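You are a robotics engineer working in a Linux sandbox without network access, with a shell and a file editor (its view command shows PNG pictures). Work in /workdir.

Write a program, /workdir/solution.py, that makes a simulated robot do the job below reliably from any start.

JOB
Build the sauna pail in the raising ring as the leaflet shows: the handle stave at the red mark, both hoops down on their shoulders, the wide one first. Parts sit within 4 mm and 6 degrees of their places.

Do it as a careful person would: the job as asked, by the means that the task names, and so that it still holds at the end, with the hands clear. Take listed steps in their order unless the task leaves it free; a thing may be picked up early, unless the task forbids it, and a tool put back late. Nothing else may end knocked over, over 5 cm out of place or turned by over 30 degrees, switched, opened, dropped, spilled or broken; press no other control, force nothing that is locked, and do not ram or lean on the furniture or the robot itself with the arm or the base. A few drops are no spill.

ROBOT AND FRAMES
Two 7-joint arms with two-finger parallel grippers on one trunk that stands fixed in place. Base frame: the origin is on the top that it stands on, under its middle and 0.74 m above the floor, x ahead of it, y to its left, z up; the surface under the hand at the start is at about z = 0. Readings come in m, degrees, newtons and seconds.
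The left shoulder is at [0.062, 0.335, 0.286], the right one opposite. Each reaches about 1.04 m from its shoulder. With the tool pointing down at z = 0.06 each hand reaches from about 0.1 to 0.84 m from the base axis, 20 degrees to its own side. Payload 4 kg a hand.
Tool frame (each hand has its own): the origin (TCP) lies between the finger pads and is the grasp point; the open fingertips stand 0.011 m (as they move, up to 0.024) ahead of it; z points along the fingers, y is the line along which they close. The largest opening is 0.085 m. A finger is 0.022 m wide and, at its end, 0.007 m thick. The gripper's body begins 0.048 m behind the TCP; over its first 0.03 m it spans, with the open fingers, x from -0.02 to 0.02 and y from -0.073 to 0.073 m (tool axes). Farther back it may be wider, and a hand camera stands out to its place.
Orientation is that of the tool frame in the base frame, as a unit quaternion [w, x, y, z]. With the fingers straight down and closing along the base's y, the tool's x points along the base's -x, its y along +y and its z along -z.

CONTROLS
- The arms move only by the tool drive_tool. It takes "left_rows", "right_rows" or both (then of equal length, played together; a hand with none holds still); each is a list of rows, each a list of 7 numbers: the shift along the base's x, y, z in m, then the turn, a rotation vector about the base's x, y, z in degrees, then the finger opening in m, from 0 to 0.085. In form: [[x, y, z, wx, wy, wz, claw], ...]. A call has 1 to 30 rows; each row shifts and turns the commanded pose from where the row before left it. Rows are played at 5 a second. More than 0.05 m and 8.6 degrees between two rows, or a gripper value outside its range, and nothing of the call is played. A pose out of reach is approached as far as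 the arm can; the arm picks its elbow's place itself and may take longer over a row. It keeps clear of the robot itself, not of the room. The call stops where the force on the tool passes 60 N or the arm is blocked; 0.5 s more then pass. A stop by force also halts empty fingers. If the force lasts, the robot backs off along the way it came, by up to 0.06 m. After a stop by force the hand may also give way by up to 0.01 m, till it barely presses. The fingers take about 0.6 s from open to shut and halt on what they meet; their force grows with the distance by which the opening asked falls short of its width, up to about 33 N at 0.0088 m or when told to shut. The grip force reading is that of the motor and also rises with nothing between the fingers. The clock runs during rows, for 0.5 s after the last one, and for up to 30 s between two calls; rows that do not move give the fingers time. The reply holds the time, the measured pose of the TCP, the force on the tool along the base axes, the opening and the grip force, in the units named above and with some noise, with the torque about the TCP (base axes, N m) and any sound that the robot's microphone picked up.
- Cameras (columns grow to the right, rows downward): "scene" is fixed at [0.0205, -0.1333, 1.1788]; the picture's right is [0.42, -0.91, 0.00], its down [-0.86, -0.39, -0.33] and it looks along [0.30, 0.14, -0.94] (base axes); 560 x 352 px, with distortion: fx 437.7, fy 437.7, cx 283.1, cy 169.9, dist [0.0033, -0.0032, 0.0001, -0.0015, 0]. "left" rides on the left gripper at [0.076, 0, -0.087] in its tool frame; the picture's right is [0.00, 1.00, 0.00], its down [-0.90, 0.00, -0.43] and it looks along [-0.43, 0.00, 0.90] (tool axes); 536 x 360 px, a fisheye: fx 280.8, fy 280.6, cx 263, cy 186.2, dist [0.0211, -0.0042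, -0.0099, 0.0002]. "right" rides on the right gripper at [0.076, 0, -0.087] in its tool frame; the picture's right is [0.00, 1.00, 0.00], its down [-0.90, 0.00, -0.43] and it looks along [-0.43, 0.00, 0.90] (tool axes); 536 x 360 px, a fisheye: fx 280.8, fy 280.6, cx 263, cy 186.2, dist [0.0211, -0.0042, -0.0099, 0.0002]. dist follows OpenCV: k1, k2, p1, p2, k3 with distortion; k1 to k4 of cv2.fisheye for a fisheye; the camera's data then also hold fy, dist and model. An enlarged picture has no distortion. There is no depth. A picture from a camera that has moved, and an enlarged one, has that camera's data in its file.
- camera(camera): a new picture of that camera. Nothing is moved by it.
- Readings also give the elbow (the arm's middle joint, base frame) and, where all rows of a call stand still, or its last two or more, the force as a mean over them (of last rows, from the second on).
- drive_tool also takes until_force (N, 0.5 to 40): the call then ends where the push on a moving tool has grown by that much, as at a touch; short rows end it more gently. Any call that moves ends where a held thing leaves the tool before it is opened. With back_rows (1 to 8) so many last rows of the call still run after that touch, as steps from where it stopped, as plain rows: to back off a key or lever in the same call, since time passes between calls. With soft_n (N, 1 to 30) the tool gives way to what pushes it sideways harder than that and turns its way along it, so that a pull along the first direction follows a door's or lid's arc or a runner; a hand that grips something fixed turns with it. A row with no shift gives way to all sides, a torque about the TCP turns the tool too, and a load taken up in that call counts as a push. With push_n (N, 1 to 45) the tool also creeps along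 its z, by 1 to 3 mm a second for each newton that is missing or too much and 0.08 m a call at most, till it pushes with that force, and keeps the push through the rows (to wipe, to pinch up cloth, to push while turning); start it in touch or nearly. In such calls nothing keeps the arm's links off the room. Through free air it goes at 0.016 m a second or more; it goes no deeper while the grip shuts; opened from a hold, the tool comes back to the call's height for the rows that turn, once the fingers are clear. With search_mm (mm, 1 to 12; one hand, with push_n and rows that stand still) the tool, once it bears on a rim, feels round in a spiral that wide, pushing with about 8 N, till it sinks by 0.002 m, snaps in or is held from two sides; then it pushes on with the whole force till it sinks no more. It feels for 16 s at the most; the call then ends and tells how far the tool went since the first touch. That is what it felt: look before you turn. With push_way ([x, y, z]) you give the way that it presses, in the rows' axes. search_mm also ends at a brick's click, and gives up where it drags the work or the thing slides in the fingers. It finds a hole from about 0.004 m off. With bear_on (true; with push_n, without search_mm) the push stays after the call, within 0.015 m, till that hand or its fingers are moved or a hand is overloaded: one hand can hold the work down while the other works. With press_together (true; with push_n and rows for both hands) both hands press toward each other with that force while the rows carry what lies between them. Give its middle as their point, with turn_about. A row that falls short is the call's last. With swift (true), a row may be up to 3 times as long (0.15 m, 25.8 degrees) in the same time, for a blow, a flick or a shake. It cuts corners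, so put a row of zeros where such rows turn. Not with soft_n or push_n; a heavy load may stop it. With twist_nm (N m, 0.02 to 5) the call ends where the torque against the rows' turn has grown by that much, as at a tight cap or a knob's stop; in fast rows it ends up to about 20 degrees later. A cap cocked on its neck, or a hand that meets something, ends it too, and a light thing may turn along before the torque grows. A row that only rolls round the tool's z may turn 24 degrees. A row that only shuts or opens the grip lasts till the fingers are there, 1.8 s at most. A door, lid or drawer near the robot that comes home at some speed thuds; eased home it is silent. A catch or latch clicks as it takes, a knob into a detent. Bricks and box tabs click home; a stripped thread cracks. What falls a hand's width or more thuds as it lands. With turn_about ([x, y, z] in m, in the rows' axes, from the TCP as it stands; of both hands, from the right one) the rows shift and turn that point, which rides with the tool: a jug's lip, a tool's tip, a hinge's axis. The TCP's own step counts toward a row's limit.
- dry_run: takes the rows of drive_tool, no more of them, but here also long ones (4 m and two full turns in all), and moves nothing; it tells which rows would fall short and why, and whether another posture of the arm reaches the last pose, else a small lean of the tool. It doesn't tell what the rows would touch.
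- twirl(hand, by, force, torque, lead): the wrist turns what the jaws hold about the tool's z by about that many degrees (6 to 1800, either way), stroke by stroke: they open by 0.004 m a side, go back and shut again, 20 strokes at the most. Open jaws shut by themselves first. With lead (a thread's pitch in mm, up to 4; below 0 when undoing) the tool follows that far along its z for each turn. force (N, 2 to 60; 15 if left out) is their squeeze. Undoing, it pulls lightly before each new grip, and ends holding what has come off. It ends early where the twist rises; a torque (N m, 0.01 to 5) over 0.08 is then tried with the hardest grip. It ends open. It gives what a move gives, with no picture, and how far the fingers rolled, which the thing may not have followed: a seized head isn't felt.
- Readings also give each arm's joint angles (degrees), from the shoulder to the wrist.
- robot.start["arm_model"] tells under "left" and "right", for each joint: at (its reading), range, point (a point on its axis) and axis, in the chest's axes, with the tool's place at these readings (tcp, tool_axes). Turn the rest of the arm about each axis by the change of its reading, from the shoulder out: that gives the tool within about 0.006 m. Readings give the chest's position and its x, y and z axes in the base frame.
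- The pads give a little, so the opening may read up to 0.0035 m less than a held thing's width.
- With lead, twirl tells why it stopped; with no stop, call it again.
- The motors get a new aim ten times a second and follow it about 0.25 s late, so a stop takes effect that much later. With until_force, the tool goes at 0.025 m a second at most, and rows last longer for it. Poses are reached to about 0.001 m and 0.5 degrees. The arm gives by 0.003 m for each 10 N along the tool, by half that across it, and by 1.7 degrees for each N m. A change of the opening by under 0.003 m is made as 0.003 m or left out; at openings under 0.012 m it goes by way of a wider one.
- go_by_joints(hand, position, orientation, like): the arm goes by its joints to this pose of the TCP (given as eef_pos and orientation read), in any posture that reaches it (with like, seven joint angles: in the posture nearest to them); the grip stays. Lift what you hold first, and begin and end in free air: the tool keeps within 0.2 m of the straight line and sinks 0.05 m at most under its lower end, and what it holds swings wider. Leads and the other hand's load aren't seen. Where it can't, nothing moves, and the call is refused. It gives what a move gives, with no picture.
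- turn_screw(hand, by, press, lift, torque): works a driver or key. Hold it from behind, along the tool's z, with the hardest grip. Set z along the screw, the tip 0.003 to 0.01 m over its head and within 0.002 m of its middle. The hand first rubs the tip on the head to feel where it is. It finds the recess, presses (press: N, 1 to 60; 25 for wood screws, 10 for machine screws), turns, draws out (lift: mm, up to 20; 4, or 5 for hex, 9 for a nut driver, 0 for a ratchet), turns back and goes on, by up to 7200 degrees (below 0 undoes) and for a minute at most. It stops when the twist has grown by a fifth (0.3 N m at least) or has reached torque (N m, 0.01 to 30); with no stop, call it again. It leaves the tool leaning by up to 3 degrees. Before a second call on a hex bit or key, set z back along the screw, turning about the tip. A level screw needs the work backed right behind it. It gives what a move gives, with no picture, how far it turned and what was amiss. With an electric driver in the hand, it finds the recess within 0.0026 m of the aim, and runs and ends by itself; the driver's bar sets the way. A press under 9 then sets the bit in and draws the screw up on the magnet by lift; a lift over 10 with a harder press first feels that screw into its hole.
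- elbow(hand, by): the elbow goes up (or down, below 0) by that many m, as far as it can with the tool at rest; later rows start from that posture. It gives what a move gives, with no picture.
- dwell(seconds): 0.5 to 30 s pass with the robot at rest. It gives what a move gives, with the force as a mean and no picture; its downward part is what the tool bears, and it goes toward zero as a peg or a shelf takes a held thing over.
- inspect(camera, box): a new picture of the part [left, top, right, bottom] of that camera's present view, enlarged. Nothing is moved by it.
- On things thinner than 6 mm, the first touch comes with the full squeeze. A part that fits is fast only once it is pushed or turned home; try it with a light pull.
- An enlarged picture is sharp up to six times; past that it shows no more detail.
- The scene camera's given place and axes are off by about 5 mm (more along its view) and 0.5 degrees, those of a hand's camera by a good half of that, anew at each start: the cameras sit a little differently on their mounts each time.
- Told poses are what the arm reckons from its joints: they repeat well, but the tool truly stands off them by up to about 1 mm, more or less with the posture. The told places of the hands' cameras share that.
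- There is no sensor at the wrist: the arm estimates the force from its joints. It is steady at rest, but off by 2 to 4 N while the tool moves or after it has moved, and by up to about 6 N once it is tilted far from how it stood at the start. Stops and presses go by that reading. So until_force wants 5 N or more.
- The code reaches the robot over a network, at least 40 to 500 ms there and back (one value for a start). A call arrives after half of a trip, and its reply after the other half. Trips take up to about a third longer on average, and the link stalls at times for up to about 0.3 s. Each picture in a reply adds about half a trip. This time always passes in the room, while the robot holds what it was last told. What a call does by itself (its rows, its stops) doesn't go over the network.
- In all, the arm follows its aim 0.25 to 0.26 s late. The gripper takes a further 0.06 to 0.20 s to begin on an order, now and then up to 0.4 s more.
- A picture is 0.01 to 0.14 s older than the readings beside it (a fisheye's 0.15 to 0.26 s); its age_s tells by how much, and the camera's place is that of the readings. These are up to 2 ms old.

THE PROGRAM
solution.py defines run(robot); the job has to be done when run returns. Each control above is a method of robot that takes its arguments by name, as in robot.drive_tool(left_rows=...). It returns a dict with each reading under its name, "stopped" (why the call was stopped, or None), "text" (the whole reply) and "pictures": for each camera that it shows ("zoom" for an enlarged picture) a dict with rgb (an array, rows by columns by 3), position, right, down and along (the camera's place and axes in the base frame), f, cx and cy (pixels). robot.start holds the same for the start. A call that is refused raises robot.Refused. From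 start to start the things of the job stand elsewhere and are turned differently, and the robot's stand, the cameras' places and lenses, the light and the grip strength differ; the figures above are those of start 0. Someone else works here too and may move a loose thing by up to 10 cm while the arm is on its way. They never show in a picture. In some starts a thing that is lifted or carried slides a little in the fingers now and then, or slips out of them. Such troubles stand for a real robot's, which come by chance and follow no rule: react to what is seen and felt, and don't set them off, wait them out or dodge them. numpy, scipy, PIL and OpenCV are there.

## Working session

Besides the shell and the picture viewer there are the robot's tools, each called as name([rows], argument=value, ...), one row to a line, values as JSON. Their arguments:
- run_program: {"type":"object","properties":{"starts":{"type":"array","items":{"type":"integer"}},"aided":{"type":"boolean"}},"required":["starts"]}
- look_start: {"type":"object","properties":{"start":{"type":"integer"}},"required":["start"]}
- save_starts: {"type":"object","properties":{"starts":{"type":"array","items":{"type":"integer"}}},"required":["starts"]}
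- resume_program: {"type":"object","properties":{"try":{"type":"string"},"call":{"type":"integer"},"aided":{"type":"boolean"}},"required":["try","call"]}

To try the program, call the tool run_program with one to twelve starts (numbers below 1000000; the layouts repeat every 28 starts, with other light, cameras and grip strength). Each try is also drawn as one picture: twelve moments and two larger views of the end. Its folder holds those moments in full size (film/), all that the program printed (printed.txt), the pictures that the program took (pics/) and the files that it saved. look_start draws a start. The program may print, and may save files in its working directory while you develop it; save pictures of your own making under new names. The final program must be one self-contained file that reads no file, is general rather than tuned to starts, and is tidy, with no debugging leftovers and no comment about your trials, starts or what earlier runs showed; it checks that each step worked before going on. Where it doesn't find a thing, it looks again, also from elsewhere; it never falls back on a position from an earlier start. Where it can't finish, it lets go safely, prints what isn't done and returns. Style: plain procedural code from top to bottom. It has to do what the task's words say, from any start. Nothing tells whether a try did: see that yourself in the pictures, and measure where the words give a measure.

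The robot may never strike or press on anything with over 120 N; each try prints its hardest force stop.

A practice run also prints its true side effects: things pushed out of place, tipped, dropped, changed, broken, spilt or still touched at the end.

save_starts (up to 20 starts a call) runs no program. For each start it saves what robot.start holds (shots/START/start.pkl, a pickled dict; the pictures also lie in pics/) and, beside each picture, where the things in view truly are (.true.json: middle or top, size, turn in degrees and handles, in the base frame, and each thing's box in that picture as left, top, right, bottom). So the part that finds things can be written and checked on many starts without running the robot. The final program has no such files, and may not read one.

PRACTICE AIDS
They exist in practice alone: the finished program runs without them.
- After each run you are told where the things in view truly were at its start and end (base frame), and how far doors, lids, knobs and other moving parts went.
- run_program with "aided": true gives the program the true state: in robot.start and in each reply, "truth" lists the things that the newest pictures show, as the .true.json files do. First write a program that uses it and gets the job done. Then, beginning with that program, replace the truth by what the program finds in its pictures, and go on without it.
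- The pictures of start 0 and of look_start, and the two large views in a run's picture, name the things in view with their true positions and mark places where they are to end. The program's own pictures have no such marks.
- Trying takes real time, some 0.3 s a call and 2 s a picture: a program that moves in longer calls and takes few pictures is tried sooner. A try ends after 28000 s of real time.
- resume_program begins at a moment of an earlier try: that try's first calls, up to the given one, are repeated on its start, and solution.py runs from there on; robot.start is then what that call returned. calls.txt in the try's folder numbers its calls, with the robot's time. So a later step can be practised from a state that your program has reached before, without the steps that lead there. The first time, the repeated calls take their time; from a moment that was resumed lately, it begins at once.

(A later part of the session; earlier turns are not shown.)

View /workdir/tmp/a.png

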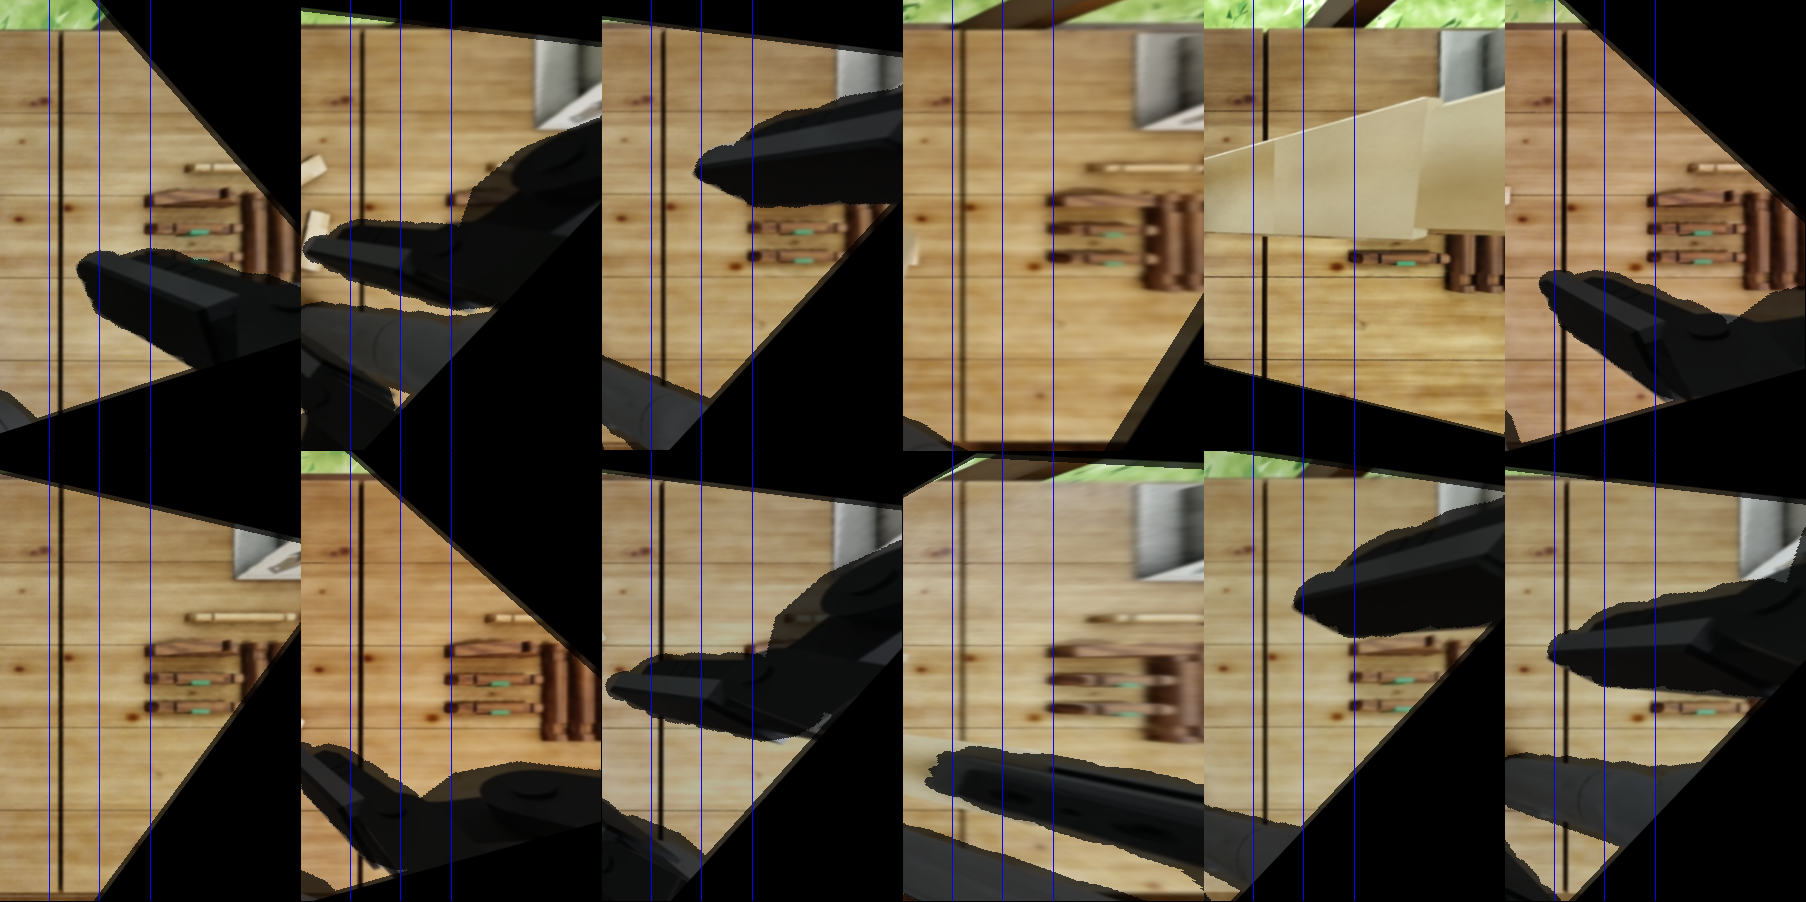

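```bash
cd /workdir && wc -l src/* && cat src/00_head* src/10_arms* src/20_collide*
```

```text
  126 src/00_head.py
   94 src/10_arms.py
  145 src/20_collide.py
  174 src/30_move.py
  168 src/40_pictures.py
  107 src/50_ring.py
  156 src/60_shapes.py
  279 src/65_spot.py
  233 src/70_take.py
  254 src/75_seat.py
  138 src/80_hoops.py
   88 src/90_run.py
 1962 total
"""Builds the sauna pail in the raising ring.

The hand cameras find the ring, the staves and the hoops. A standing stave is taken by its top;
a lying one is lifted by its edges and passed to the other hand. The staves go into the groove
one after another, starting with the handle stave at the red mark; then the hoops are put on.
All lengths are in metres, and poses are 4 x 4 matrices in the base frame.
"""
import time
from types import SimpleNamespace

import cv2
import numpy as np
from scipy import ndimage
from scipy.optimize import least_squares
from scipy.spatial import ConvexHull
from scipy.spatial.transform import Rotation

HANDS = ("left", "right")
OTHER = {"left": "right", "right": "left"}
SIDE = {"left": 1, "right": -1}
OPEN = 0.085
EMPTY = 0.0015              # shut fingers that read less than this hold nothing

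STAVES = 11
SECTOR = 360.0 / STAVES
LEAN = 4.0                  # of a stave's inner face towards the pail's axis, degrees
HALF_LENGTH = 0.0575        # from a stave's origin to its foot
STAVE_RADIUS = 0.0668       # from the pail's axis to a stave's origin
GROOVE_FLOOR = 0.012
PAIL_TOP = GROOVE_FLOOR + 2 * HALF_LENGTH
SHOULDERS = (0.030, 0.084)  # above a stave's foot
RING_TOP = 0.032
RING_OUTER = 0.101
RACK_FLOOR = 0.008
RACK_TOP = 0.026
HOOP_WALL = 0.0018
RAIL_TOP = 0.28

S = SimpleNamespace()       # the robot's latest readings and what is known of the table


class Setback(Exception):
    """A step did not work out."""


class NoWay(Setback):
    """An arm cannot get to where it is wanted."""


# ---------------------------------------------------------------- poses

def unit(v):
    v = np.asarray(v, float)
    return v / np.maximum(np.linalg.norm(v, axis=-1, keepdims=True), 1e-12)


def combinations(*choices):
    """Every combination of the choices, as one row for each of them."""
    return np.array(np.meshgrid(*choices, indexing="ij"), float).reshape(len(choices), -1)


def pose(rotation, position):
    rotation, position = np.asarray(rotation, float), np.asarray(position, float)
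    T = np.zeros(np.broadcast_shapes(rotation.shape[:-2], position.shape[:-1]) + (4, 4))
    T[..., :3, :3], T[..., :3, 3], T[..., 3, 3] = rotation, position, 1.0
    return T


def shift(x=0.0, y=0.0, z=0.0):
    return pose(np.eye(3), np.stack(np.broadcast_arrays(x, y, z), -1))


def turn(axis, degrees):
    """The turn about the axis "x", "y" or "z"; degrees may be an array."""
    angle = np.radians(degrees)
    i, j = {"x": (1, 2), "y": (2, 0), "z": (0, 1)}[axis]
    T = np.tile(np.eye(4), np.shape(angle) + (1, 1))
    T[..., i, i] = T[..., j, j] = np.cos(angle)
    T[..., j, i], T[..., i, j] = np.sin(angle), -np.sin(angle)
    return T


def nudge(six):
    """The pose for a shift and a rotation vector in radians."""
    return pose(Rotation.from_rotvec(six[..., 3:]).as_matrix(), six[..., :3])


def inverse(T):
    back = np.swapaxes(T[..., :3, :3], -1, -2)
    return pose(back, -(back @ T[..., :3, 3:])[..., 0])


def placed(T, points):
    return np.asarray(points) @ np.swapaxes(T[..., :3, :3], -1, -2) + (
        T[..., None, :3, 3] if np.ndim(points) > 1 else T[..., :3, 3])


def facing(z, x, position):
    """The pose with this z axis and its x axis as near to x as can be."""
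    z = unit(z)
    y = unit(np.cross(z, x))
    return pose(np.stack([np.cross(y, z), y, z], -1), position)


def heading(T):
    """Where a pose's x axis points, in degrees about the vertical."""
    return np.degrees(np.arctan2(T[..., 1, 0], T[..., 0, 0]))


def difference(start, goal):
    """Shift and rotation vector (radians) from one pose to another, along the base's axes."""
    spin = goal[..., :3, :3] @ np.swapaxes(start[..., :3, :3], -1, -2)
    return np.concatenate([goal[..., :3, 3] - start[..., :3, 3],
                           Rotation.from_matrix(spin).as_rotvec()], -1)


def apart(a, b):
    """Distance and angle in degrees between two poses."""
    d = difference(a, b)
    return np.linalg.norm(d[..., :3], axis=-1), np.degrees(np.linalg.norm(d[..., 3:], axis=-1))


SEATED = shift(STAVE_RADIUS, 0, HALF_LENGTH) @ turn("y", -LEAN)
TURNED_OVER = np.array([np.eye(4), turn("z", 180), turn("x", 180), turn("y", 180)])


# ---------------------------------------------------------------- the arms' kinematics

def arm_model(hand):
    """The arm's joints and tool as they stand with all readings at zero."""
    told = S.robot.start["arm_model"][hand]
    points = np.array(told["point"] + [told["tcp"]]) + S.robot.start["chest position"]
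    axes = np.array(told["axis"] + told["tool_axes"])
    for j, angle in enumerate(np.radians(told["at"])):
        back = Rotation.from_rotvec(-angle * unit(axes[j]))
        points[j + 1:] = back.apply(points[j + 1:] - points[j]) + points[j]
        axes[j + 1:] = back.apply(axes[j + 1:])
    axes = np.round(axes)
    return SimpleNamespace(points=points[:7], axes=axes[:7], signs=axes[:7].sum(1),
                           tool=pose(axes[7:].T, points[7]), limits=np.array(told["range"]))


def links(hand, joints):
    """For postures (n, 7): how each link is displaced from the zero posture (n, 7, 4, 4)."""
    arm = S.arms[hand]
    frames, T = [], np.eye(4)
    for j in range(7):
        step = turn("zy"[j % 2], arm.signs[j] * joints[:, j])
        step[:, :3, 3] = arm.points[j] - step[:, :3, :3] @ arm.points[j]
        T = T @ step
        frames.append(T)
    return np.stack(frames, 1)


def tool_poses(hand, joints):
    return links(hand, joints)[:, 6] @ S.arms[hand].tool


def joint_room(hand, joints):
    """Degrees from the nearest joint limit."""
    limits = S.arms[hand].limits
    return np.minimum(joints - limits[:, 0], limits[:, 1] - joints).min(-1)


def settle(hand, joints, goals):
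    """The postures nearest to these that reach the goals, and whether they do."""
    arm = S.arms[hand]
    for _ in range(7):
        frames = links(hand, joints)
        tool = frames[:, 6] @ arm.tool
        error = difference(tool, goals) * [1, 1, 1, 0.3, 0.3, 0.3]
        axes = (frames[..., :3, :3] @ arm.axes[..., None])[..., 0]
        points = (frames[..., :3, :3] @ arm.points[..., None])[..., 0] + frames[..., :3, 3]
        rates = np.concatenate([np.cross(axes, tool[:, None, :3, 3] - points), 0.3 * axes], -1)
        normal = np.swapaxes(rates, 1, 2) @ rates + 1e-4 * np.eye(6)
        step = (rates @ np.linalg.solve(normal, error[..., None]))[..., 0]
        joints = joints + np.clip(np.degrees(step), -20, 20)
    return joints, np.linalg.norm(error, axis=1) < 0.0005


def euler_pair(R):
    """Both z-y-z angle sets of rotations, in degrees, along a new last but one axis."""
    first = np.degrees(np.stack([np.arctan2(R[..., 1, 2], R[..., 0, 2]),
                                 np.arccos(np.clip(R[..., 2, 2], -1, 1)),
                                 np.arctan2(R[..., 2, 1], -R[..., 2, 0])], -1))
    second = (first * [1, -1, 1] + [360, 180, 360]) % 360 - 180
    return np.stack([first, second], -2)


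def postures(hand, goals):
    """Rough postures for tool poses (n, 4, 4): the goal's index, the joints and a strain."""
    arm = S.arms[hand]
    shoulder = np.r_[arm.points[0, :2], arm.points[1, 2]]
    upper, fore = arm.points[3, 2] - arm.points[1, 2], arm.points[5, 2] - arm.points[3, 2]
    line = goals[:, :3, 3] - (arm.tool[2, 3] - arm.points[5, 2]) * goals[:, :3, 2] - shoulder
    span = np.linalg.norm(line, axis=1)
    bend = np.degrees(np.arccos(np.clip((span**2 - upper**2 - fore**2) / (2 * upper * fore), -1, 1)))
    index = np.flatnonzero((bend > 14) & (bend < arm.limits[3, 1] - 2))
    swivel = np.arange(-180.0, 180.0, 15.0)
    index, swivel = np.repeat(index, len(swivel)), np.tile(swivel, len(index))
    lift = np.degrees(np.arccos((upper**2 + span[index]**2 - fore**2) / (2 * upper * span[index])))
    upper_arm = facing(line[index], [0, 0, -1], [0, 0, 0]) @ turn("z", swivel) @ turn("y", -lift)
    keep = upper_arm[:, 2, 2] > -0.1
    index, upper_arm = index[keep], upper_arm[keep]
    wrist = inverse(upper_arm @ turn("y", bend[index])) @ goals[index] @ inverse(arm.tool)
    joints = np.zeros((len(index), 2, 2, 7))
    joints[..., :3] = euler_pair(upper_arm)[:, :, None]
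    joints[..., 3] = bend[index, None, None]
    joints[..., 4:] = euler_pair(wrist)[:, None]
    joints, index = joints.reshape(-1, 7) * arm.signs, np.repeat(index, 4)
    room = joint_room(hand, joints)
    strain = (1.5 * (1 - np.repeat(upper_arm[:, 2, 2], 4)) + np.maximum(0, 22 - room) / 12
              + np.maximum(0, 15 - np.abs(joints[:, 5])) / 15 + 0.4 * (joints[:, 1] < 0))
    return index[room > 2], joints[room > 2], strain[room > 2]


def effort(start, joints):
    return np.linalg.norm((joints - start) * [1.3, 1.3, 1, 1, 0.7, 0.7, 0.5], axis=-1) / 150


# ---------------------------------------------------------------- clearances
# The robot is a set of balls (x, y, z, radius), the room a set of boxes (pose, half sizes).

FOOT_BALLS = 7


def finger_reach(opening):
    """How far the fingertips stand ahead of the TCP."""
    return 0.024 - 0.0572 + np.sqrt(0.0572**2 - (opening / 2 - 0.0056)**2)


def hand_balls(opening):
    """The gripper with its camera, in the tool frame."""
    y, tip = opening / 2, finger_reach(opening)
    finger = [(x, y + 0.0035, tip - back, 0.0036) for x in (-0.0075, 0, 0.0075) for back in (0.0036, 0.01)]
    finger += [(x, y + 0.007, tip - back, 0.007) for x in (-0.0045, 0.0045) for back in (0.014, 0.024, 0.034)]
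    finger += [(0, y + 0.022, tip - 0.052, 0.014), (0, y / 2 + 0.043, tip / 2 - 0.066, 0.015),
               (0, 0.056, -0.083, 0.016), (0, y / 2 + 0.014, tip / 2 - 0.072, 0.02),
               (0, 0.03, -0.095, 0.022), (0.06, 0.025, -0.166, 0.029)]
    body = [(0, 0, -0.115, 0.04), (0, 0, -0.15, 0.042), (-0.04, 0, -0.099, 0.021),
            (-0.04, 0, -0.119, 0.021), (0.083, 0, -0.103, 0.025), (0.053, 0, -0.113, 0.013)]
    return np.vstack([finger, np.array(finger) * [1, -1, 1, 1], body])


def arm_balls(hand, frames):
    """The arm from its foot to its wrist (n, 24, 4); the first FOOT_BALLS stay where they are."""
    arm = S.arms[hand]
    height = arm.points[:, 2]
    parts = [(0, z, 0.05) for z in (0.03, 0.07, 0.11, 0.15, 0.19, 0.23)] + [(1, height[1], 0.062)]
    parts += [(1, height[1] + z, 0.052) for z in (0.07, 0.13, 0.19)]
    parts += [(2, height[1] + z, 0.052) for z in (0.25, 0.305, 0.36)] + [(2, height[3], 0.062)]
    parts += [(3, height[3] + z, 0.05) for z in (0.06, 0.11, 0.16)]
    parts += [(4, height[3] + z, 0.044) for z in (0.21, 0.26)] + [(4, height[5], 0.052)]
    parts += [(5, height[5] + z, 0.043) for z in (0.04, 0.075, 0.105, 0.135)]
    link, z, radius = np.array(parts).T
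    points = np.c_[np.tile(arm.points[0, :2], (len(z), 1)), z, np.ones(len(z))]
    centres = (frames[:, link.astype(int)] @ points[..., None])[..., 0]
    centres[..., 3] = radius
    return centres


def mast_balls():
    up = np.arange(0.03, 1.0, 0.04)
    rod = np.c_[-0.2 * np.maximum(up - 0.11, 0), 0 * up, up, np.where(up < 0.12, 0.05, 0.03)]
    return np.vstack([rod, [(0.06, 0, 0.11, 0.035), (-0.13, 0, 0.92, 0.1)]])


def moved_balls(T, balls):
    centres = placed(T, balls[:, :3])
    return np.concatenate([centres, np.broadcast_to(balls[:, 3:], centres.shape[:-1] + (1,))], -1)


def box_gap(balls, boxes):
    """The least distance of each set of balls (n, m, 4) from the boxes."""
    gap = np.full(len(balls), 1.0)
    centres = balls[..., :3].reshape(-1, 3)
    low, high = centres.min(0) - 0.11, centres.max(0) + 0.11
    for T, half in boxes:
        extent = np.abs(T[:3, :3]) @ half
        if np.all(T[:3, 3] + extent > low) and np.all(T[:3, 3] - extent < high):
            out = np.abs((centres - T[:3, 3]) @ T[:3, :3]) - half
            deepest = np.maximum(np.maximum(out[:, 0], out[:, 1]), out[:, 2])
            np.maximum(out, 0, out=out)
            distance = np.sqrt(np.einsum("ij,ij->i", out, out)) + np.minimum(deepest, 0)
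            gap = np.minimum(gap, (distance.reshape(len(balls), -1) - balls[..., 3]).min(1))
    return gap


def table_gap(balls):
    return (balls[..., 2] - balls[..., 3]).min(-1)


def ball_gap(a, b):
    """The least distance between sets of balls (n, m, 4) and (n or none, k, 4)."""
    squared = ((a[..., :3]**2).sum(-1)[..., None] + (b[..., :3]**2).sum(-1)[..., None, :]
               - 2 * a[..., :3] @ np.swapaxes(b[..., :3], -1, -2))
    return (np.sqrt(np.maximum(squared, 0)) - a[..., 3:] - b[..., None, :, 3]).min((-1, -2))


def whole_arm(hand, joints, tool_balls):
    """Balls of the arm and of the tool for postures (n, 7)."""
    frames = links(hand, joints)
    return arm_balls(hand, frames), moved_balls(frames[:, 6] @ S.arms[hand].tool, tool_balls)


def arm_at(hand, joints, tool_balls):
    """Balls of an arm and its tool in one posture, with a margin for the other arm to keep."""
    balls = np.concatenate(whole_arm(hand, joints[None], tool_balls), 1)[0]
    balls[:, 3] += np.where(np.arange(len(balls)) < FOOT_BALLS, -0.006, 0.01)
    return balls


def standing_arm(hand):
    return arm_at(hand, S.joints[hand], carried_balls(hand))


def arm_gap(hand, joints, tool_balls, boxes, other, tool_margin=0.0):
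    """Clearance of postures from the boxes, the table, the mast, the arm itself and other balls.

    The tool counts as tool_margin farther from the boxes and the table than it is."""
    arm, tool = whole_arm(hand, joints, tool_balls)
    above_foot = arm[:, FOOT_BALLS:]
    moving = np.concatenate([above_foot, tool], 1)
    return np.min([box_gap(above_foot, boxes), table_gap(above_foot),
                   box_gap(tool, boxes) + tool_margin, table_gap(tool) + tool_margin,
                   ball_gap(moving, np.vstack([mast_balls(), other])),
                   ball_gap(moving[:, 12:], arm[:, :FOOT_BALLS + 4])], 0)


def carried_balls(hand):
    """The gripper and what it holds, in the tool frame."""
    balls, part = hand_balls(S.width[hand]), S.held[hand]
    return balls if part is None else np.vstack([balls, moved_balls(part.grip, part.shape.balls)])


def railings():
    """The railings, their post and the next bench, which bound the work place round the ring."""
    return [(S.ring @ shift(x, y), np.array(half)) for x, y, half in (
        (0, 0.8, (1, 0.195, RAIL_TOP)), (0.63, 0, (0.2, 1, RAIL_TOP)), (0.57, 0.72, (0.12, 0.12, 2)),
        (0, -0.9, (1, 0.2, RAIL_TOP)))]


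def obstacles():
    """What an arm must pass over on its way: a layer as high as a stave, and all that is higher."""
    if not S.leaflet:
        return [(shift(0.5), np.array([1.0, 1.5, RAIL_TOP - 0.01]))]
    handle = [stave for stave in S.loose + S.seated if stave.shape is S.handle]
    return [(shift(0.5), np.array([1.0, 1.5, PAIL_TOP]))] + railings() + S.leaflet + boxes_of(handle)


def not_staves():
    """Boxes in which no loose stave can be: the leaflet, the pail and the arms' feet."""
    feet = [(shift(*arm.points[0, :2], 0.15), np.array([0.045, 0.045, 0.15])) for arm in S.arms.values()]
    return S.leaflet + boxes_of(S.seated) + feet


def clutter(*ignored):
    """Boxes of all that is on and round the table, but for the ignored parts."""
    ring = [(S.ring @ turn("z", angle), np.array([RING_OUTER - 0.001, 0.021, RING_TOP]))
            for angle in np.arange(0, 180, 22.5)]
    parts = [part for part in S.loose + S.seated + S.hoops + list(S.racks.values())
             if part.pose is not None and not any(part is one for one in (*ignored, *S.held.values()))]
    return ring + railings() + S.leaflet + boxes_of(parts)
```

```bash
cd /workdir && cat src/30_move* src/40_pictures*
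```

```text
# ---------------------------------------------------------------- moving

def zero_shift(hand, readings):
    """How the errors in the joints' zeros displace the tool from its told pose."""
    true, told = tool_poses(hand, np.array([readings + S.zeros[hand], readings]))
    return true @ inverse(told)


def note(reply):
    """Keeps the readings of a reply; returns why the call was stopped, if it was."""
    S.reply = reply
    for hand in HANDS:
        w, x, y, z = reply[hand + "_orientation"]
        readings = np.array(reply[hand + "_joint angles"], float)
        S.joints[hand] = readings + S.zeros[hand]
        S.tool[hand] = zero_shift(hand, readings) @ pose(Rotation.from_quat([x, y, z, w]).as_matrix(),
                                                         reply[hand + "_eef_pos"])
        S.width[hand] = reply[hand + "_grip_width"]
    return reply["stopped"]


def drive(hand, goal, step=0.02, **options):
    """Moves the tool along a straight line; returns why it was stopped, if it was."""
    way = difference(S.tool[hand], goal)
    way[3:] = np.degrees(way[3:])
    count = int(max(np.linalg.norm(way[:3]) / step, np.linalg.norm(way[3:]) / (250 * step))) + 1
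    for done in range(0, count, 30):
        rows = [(way / count).tolist() + [S.claw[hand]]] * min(30, count - done)
        stopped = note(S.robot.drive_tool(**{hand + "_rows": rows}, **options))
        if stopped:
            return stopped
    distance, angle = apart(S.tool[hand], goal)
    return "out of reach" if "out of reach" in S.reply["text"] and (distance > 0.002 or angle > 2) else None


def set_fingers(hand, opening):
    S.claw[hand] = float(opening)
    note(S.robot.drive_tool(**{hand + "_rows": [[0.0] * 6 + [S.claw[hand]]] * 2}))


def strays(track, ends):
    """How far tool poses leave the straight line between two others, or tilt more than both."""
    span = ends[1, :3, 3] - ends[0, :3, 3]
    offsets = track[:, :3, 3] - ends[0, :3, 3]
    shares = np.clip(offsets @ span / (span @ span + 1e-9), 0, 1)
    return max(np.linalg.norm(offsets - shares[:, None] * span, axis=1).max(),
               track[:, 2, 2].max() - ends[:, 2, 2].max())


def random_via(hand, start, goal, attempt):
    """A posture somewhere between two others; mostly one with the tool a little over its straight way."""
    share, limits = S.random.random(), S.arms[hand].limits
    via = start + share * (goal - start) + S.random.normal(0, 6 + attempt / 4, 7)
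    if attempt % 5 < 4 - attempt // 100:
        first, last, rough = tool_poses(hand, np.array([start, goal, via]))
        between = first + share * (last - first)
        offset = S.random.normal(0, 0.015 + 0.0007 * attempt, 3)
        wanted = facing(between[:3, 2], rough[:3, 0], between[:3, 3] + [*offset[:2], abs(offset[2])])
        via = settle(hand, via[None], wanted[None])[0][0]
    return np.clip(via, limits[:, 0] + 6, limits[:, 1] - 6)


def joint_path(hand, goal, roundabout):
    """Postures from the present one to the goal, with free straight lines between them.

    A load is kept low, upright and near the straight way, as far as that can be done."""
    start, balls = S.joints[hand], carried_balls(hand)
    boxes, other = obstacles(), standing_arm(OTHER[hand])
    ends = tool_poses(hand, np.array([start, goal]))
    end_gaps = arm_gap(hand, np.array([start, goal]), balls, boxes, other, -0.01)

    def free(a, b, attempt):
        line = np.linspace(a, b, int(np.abs(b - a).max() / 2.5) + 3)
        if roundabout and a is start and b is goal:
            return False
        if S.held[hand] is not None and strays(tool_poses(hand, line), ends) > 0.05 + 0.0015 * attempt:
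            return False
        wanted = np.minimum(0.012, np.minimum(end_gaps[0] - 0.003 + 0.15 * effort(start, line),
                                              end_gaps[1] - 0.003 + 0.15 * effort(goal, line)))
        return all((arm_gap(hand, line[i::4], balls, boxes, other, -0.01) > wanted[i::4]).all()
                   for i in range(min(4, len(line))))

    if free(start, goal, 0):
        return [goal]
    routes = [[start]], [[goal]]
    for attempt in range(400):
        side, via = attempt % 2, random_via(hand, start, goal, attempt)
        near, far = (min(routes[k], key=lambda route: effort(route[-1], via)) for k in (side, 1 - side))
        if free(near[-1], via, attempt):
            routes[side].append(near + [via])
            if free(via, far[-1], attempt):
                path, short = (near + [via] + far[::-1])[::1 - 2 * side], []
                while len(path) > 1:
                    reach = next(k for k in range(len(path) - 1, 0, -1) if k == 1 or free(path[0], path[k], attempt))
                    path = path[reach:]
                    short.append(path[0])
                return short
    raise NoWay(f"no free way for the {hand} arm")


def swing(hand, goal, splits=2):
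    """Goes straight to a posture, in halves if need be; returns whether the robot took the way."""
    line = tool_poses(hand, np.linspace(S.joints[hand], goal, 13) - S.zeros[hand])
    track, halfway = line[:, :3, 3], (S.joints[hand] + goal) / 2
    stray = np.linalg.norm(track - np.linspace(track[0], track[-1], 13), axis=1).max()
    if stray > 0.12 or track[:, 2].min() < min(track[0, 2], track[-1, 2]) - 0.03:
        return swing(hand, halfway, splits) and swing(hand, goal, splits)
    x, y, z, w = Rotation.from_matrix(line[-1, :3, :3]).as_quat().tolist()
    try:
        reply = S.robot.go_by_joints(hand=hand, position=track[-1].tolist(),
                                     orientation=[w, x, y, z], like=(goal - S.zeros[hand]).tolist())
    except S.robot.Refused:
        return splits > 0 and swing(hand, halfway, splits - 1) and swing(hand, goal, splits - 1)
    stopped = note(reply)
    if stopped:
        raise Setback(f"the {hand} arm was stopped: {stopped}")
    return True


def travel(hand, goal):
    """Takes an arm to a posture by a free way, and by another one if the robot refuses that."""
    for attempt in range(5):
        if np.abs(goal - S.joints[hand]).max() < 1.0:
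            return
        if all(swing(hand, posture) for posture in joint_path(hand, goal, attempt > 0)):
            return
    raise NoWay(f"the {hand} arm refuses every way")


def choose(hand, sequences, costs, balls, boxes, other, tool_margin=0.0, start=None):
    """Picks from sequences of tool poses (n, k, 4, 4) a cheap one that the arm can follow freely.

    Returns its index, its postures (k, 7) and its whole cost, or None."""
    if not len(sequences):
        return None
    index, joints, strain = postures(hand, sequences[:, -1])
    total = np.asarray(costs)[index] + strain + effort(S.joints[hand] if start is None else start, joints)
    order = np.argsort(total)[:1500]
    for first in range(0, len(order), 100):
        batch = order[first:first + 100]
        posture, good, track = joints[batch], np.ones(len(batch), bool), []
        for k in reversed(range(sequences.shape[1])):
            posture, reached = settle(hand, posture, sequences[index[batch], k])
            good &= reached & (joint_room(hand, posture) > 3)
            if good.any():
                good[good] = arm_gap(hand, posture[good], balls, boxes, other, tool_margin) > 0.015
            track.insert(0, posture)
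        if good.any():
            best = np.argmax(good)
            return index[batch[best]], np.array(track)[:, best], total[batch[best]]
    return None


def park(hand):
    """Takes an arm up and out to its own side, leaning away from the middle of the table."""
    if hand not in S.parked:
        poses = shift(0.34, 0.54 * SIDE[hand], 0.45) @ turn("z", np.arange(0.0, 360.0, 30.0)) @ turn("y", 180)
        middle = np.vstack([mast_balls(), [(0.2, 0.15 * SIDE[hand], 0.6, 0.27)]])
        S.parked[hand] = choose(hand, poses[:, None], np.zeros(12), hand_balls(OPEN), [], middle)[1][0]
    if np.abs(S.joints[hand] - S.parked[hand]).max() > 10:
        travel(hand, S.parked[hand])


def parked_arm(hand):
    return arm_at(hand, S.parked[hand], hand_balls(OPEN))


def feel_to(hand, goal, force=15):
    """Moves the tool gently to where nothing should be in its way."""
    stopped = drive(hand, goal, 0.005, until_force=force)
    if stopped:
        raise Setback(f"the {hand} hand met something on its way: {stopped}")


# ---------------------------------------------------------------- pictures

def camera_pose(raw):
    return facing(raw["along"], raw["right"], raw["position"])


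def project(pic, points):
    """Pixel columns and rows of points in the base frame."""
    seen = (points - pic.eye[:3, 3]) @ pic.eye[:3, :3]
    return seen[..., :2] / np.maximum(seen[..., 2:], 1e-3) * pic.f + pic.centre


def sample(image, pixels):
    """The image's values at pixels (..., 2), zero outside of it."""
    flat = pixels.reshape(-1, 2).astype(np.float32)
    padded = np.vstack([flat, np.zeros((-len(flat) % 512, 2), np.float32)]).reshape(-1, 512, 2)
    values = cv2.remap(image, padded, None, cv2.INTER_LINEAR).reshape((-1,) + image.shape[2:])
    return values[:len(flat)].reshape(pixels.shape[:-1] + image.shape[2:])


def in_view(pic, points):
    """Whether points lie inside of the picture and are not behind the robot."""
    pixels = np.clip(project(pic, points), 0, np.array(pic.robot.shape[::-1]) - 1).astype(int)
    return pic.robot[pixels[..., 1], pixels[..., 0]] > np.linalg.norm(points - pic.eye[:3, 3], axis=-1)


def true_eye(pic):
    return zero_shift(pic.hand, pic.readings) @ pic.told @ S.mount_error[pic.hand]


def develop(hand, raw, readings, balls):
    """A picture with its camera, its colours levelled, and how far off the robot is in each pixel."""
    rgb = cv2.GaussianBlur(raw["rgb"].astype(np.float32), (0, 0), 0.8)
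    pic = SimpleNamespace(hand=hand, told=camera_pose(raw), readings=readings, f=raw["f"],
                          centre=np.array([raw["cx"], raw["cy"]]), rgb=rgb / np.percentile(rgb, 80),
                          robot=np.full(rgb.shape[:2], 9.0, np.float32))
    pic.eye = true_eye(pic)
    seen = placed(inverse(pic.eye), balls[:, :3])
    for k in np.argsort(-np.linalg.norm(seen, axis=1)):
        radius, distance = 1.1 * balls[k, 3] + 0.001, np.linalg.norm(seen[k])
        if seen[k, 2] > 1.2 * radius:
            angles = np.arange(0.0, 360.0, 30.0)
            rim = placed(facing(seen[k], [1, 0, 0], seen[k]) @ turn("z", angles), [1.03 * radius, 0, 0])
            outline = project(pic, placed(pic.eye, rim))
            cv2.fillConvexPoly(pic.robot, np.clip(outline, -9000, 9000).astype(np.int32), float(distance))
    pic.robot[:4] = pic.robot[-4:] = pic.robot[:, :4] = pic.robot[:, -4:] = 0.0
    return pic


def snap(hand, target, radius):
    """An enlarged picture of what lies within a radius of the target."""
    whole = S.robot.start["pictures"][hand]
    seen = placed(inverse(S.tool[hand] @ S.mount[hand]), target)
    off_axis = np.arctan2(np.linalg.norm(seen[:2]), seen[2])
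    middle = np.array([whole["cx"], whole["cy"]]) + whole["f"] * off_axis * unit(seen[:2])
    size = np.array(whole["rgb"].shape[1::-1])
    half = min(whole["f"] * np.arctan(radius / np.linalg.norm(seen)), size[1] / 2)
    middle = np.clip(middle, half, size - half)
    time.sleep(0.3)
    reply = S.robot.inspect(camera=hand, box=np.r_[middle - half, middle + half].astype(int).tolist())
    balls = [mast_balls()]
    for side in HANDS:
        balls += [part[0] for part in whole_arm(side, S.joints[side][None], hand_balls(S.width[side]))]
    return develop(hand, reply["pictures"]["zoom"], S.joints[hand] - S.zeros[hand], np.vstack(balls))


def viewpoints(hand, target, directions, distance):
    """Tool poses (n, 12, 4, 4) that show the target clear of the fingers, from each direction."""
    directions = unit(directions)
    eyes = facing(-directions, [1, 0.01, 0], target + directions * np.reshape(distance, (-1, 1)))
    return eyes[:, None] @ turn("z", np.arange(0.0, 360.0, 30.0)) @ turn("x", -8) @ inverse(S.mount[hand])


def upward(tilt, side):
    """Directions that lean from the vertical by tilt towards a side, in degrees."""
    tilt, side = np.broadcast_arrays(tilt, side)
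    return (turn("z", side.ravel()) @ turn("y", tilt.ravel()))[:, :3, 2]


def near_to(directions, way):
    """A cost for directions within 35 degrees of this way."""
    return np.maximum(0, 35 - np.degrees(np.arccos(np.minimum(1, directions @ unit(way))))) / 5


def look(hand, target, directions, distance, radius, costs=0.0):
    """Moves a camera to see the target from the cheapest of the directions; None if it cannot.

    The other arm is left room to go down."""
    poses = viewpoints(hand, target, directions, distance)
    costs = np.ravel(costs) + np.zeros(len(poses))
    other = standing_arm(OTHER[hand])
    other = np.vstack([other + [0, 0, 0, 0.015]] + [other[FOOT_BALLS + 8:] + [0, 0, -z, 0.015] for z in (0.07, 0.14)])
    for _ in range(3):
        best = choose(hand, poses.reshape(-1, 1, 4, 4), np.repeat(costs, poses.shape[1]), carried_balls(hand),
                      obstacles(), other, -0.01)
        if best is None:
            break
        try:
            travel(hand, best[1][0])
            return snap(hand, target, radius)
        except NoWay:
            costs = costs + near_to(directions, directions[best[0] // poses.shape[1]])
    return None


def plan_view(pic, height, low, high, cell):
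    """The picture as laid onto a level plane (x by y by colour), and where it shows that plane."""
    x, y = np.meshgrid(np.arange(low[0], high[0], cell), np.arange(low[1], high[1], cell), indexing="ij")
    points = np.stack([x, y, np.full_like(x, height)], -1)
    return sample(pic.rgb, project(pic, points)), in_view(pic, points)


def find_edges(pic, points, tangents, outward, mix, reach):
    """Seeks, across each point's edge and within reach of it, the steepest fall in colour.

    Where a point's mix of colour channels is all zero, any change of colour counts.
    Returns the pixels found, the edges' normals in the picture and the edges' strengths."""
    pixels = project(pic, points)
    along = unit(project(pic, points + 1e-4 * tangents) - pixels)
    normal = along[:, ::-1] * [1, -1]
    normal *= np.where(((project(pic, points + 1e-4 * outward) - pixels) * normal).sum(1) < 0, -1, 1)[:, None]
    span = max(1.5, reach * pic.f / np.linalg.norm(points.mean(0) - pic.eye[:3, 3]))
    steps = np.arange(-np.ceil(span) - 1.5, np.ceil(span) + 1.6, 0.5)
    line = pixels[:, None] + steps[:, None] * normal[:, None]
    colours = sum(sample(pic.rgb, line + k * along[:, None]) for k in (-1.5, 0, 1.5)) / 3
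    fall, steps = colours[:, :-4] - colours[:, 4:], steps[2:-2]
    strength = np.where(mix.any(1)[:, None], (fall * mix[:, None]).sum(-1), np.sqrt((fall**2).mean(-1)))
    peak = (strength[:, 1:-1] >= strength[:, :-2]) & (strength[:, 1:-1] > strength[:, 2:])
    merit = peak * np.sqrt(np.maximum(strength[:, 1:-1], 0)) * np.exp(-0.5 * (steps[1:-1] / span)**2)
    rows, k = np.arange(len(points)), merit.argmax(1) + 1
    before, at, after = strength[rows, k - 1], strength[rows, k], strength[rows, k + 1]
    offset = steps[k] + 0.25 * np.clip((after - before) / np.maximum(2 * at - before - after, 1e-6), -1, 1)
    return pixels + offset[:, None] * normal, normal, at * (merit.max(1) > 0) * in_view(pic, points)


def misfit(pic, points, found):
    """How far, in metres, the points lie off the edges that were found for them."""
    pixels, normal, _ = found
    distance = np.linalg.norm(points - pic.eye[:3, 3], axis=-1)
    return ((project(pic, points) - pixels) * normal).sum(-1) * distance / pic.f


def behind(eye, points, boxes):
    """Whether boxes hide the points from the eye."""
    hidden = np.zeros(len(points), bool)
    for T, half in boxes:
        origin = (eye - T[:3, 3]) @ T[:3, :3]
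        ray = (points - eye) @ T[:3, :3] + 1e-12
        enter, leave = (-np.sign(ray) * half - origin) / ray, (np.sign(ray) * half - origin) / ray
        hidden |= (enter.max(1) < np.minimum(leave.min(1), 0.995)) & (leave.min(1) > 0)
    return hidden


def polygon_edges(corners, spacing, mix):
    """Points, tangents, outward directions and colour mix along a level anticlockwise polygon."""
    rows = []
    for a, b in zip(corners, np.roll(corners, -1, 0)):
        count = int(np.linalg.norm(b - a) / spacing) + 1
        tangent = unit(b - a)
        rows += [[a + (b - a) * (k + 0.5) / count, tangent, np.cross(tangent, [0, 0, 1]), mix]
                 for k in range(count)]
    return np.array(rows, float)


def circle(radius, z, count, start=0.0):
    return placed(turn("z", start + np.arange(count) * 360.0 / count), [radius, 0, z])
```

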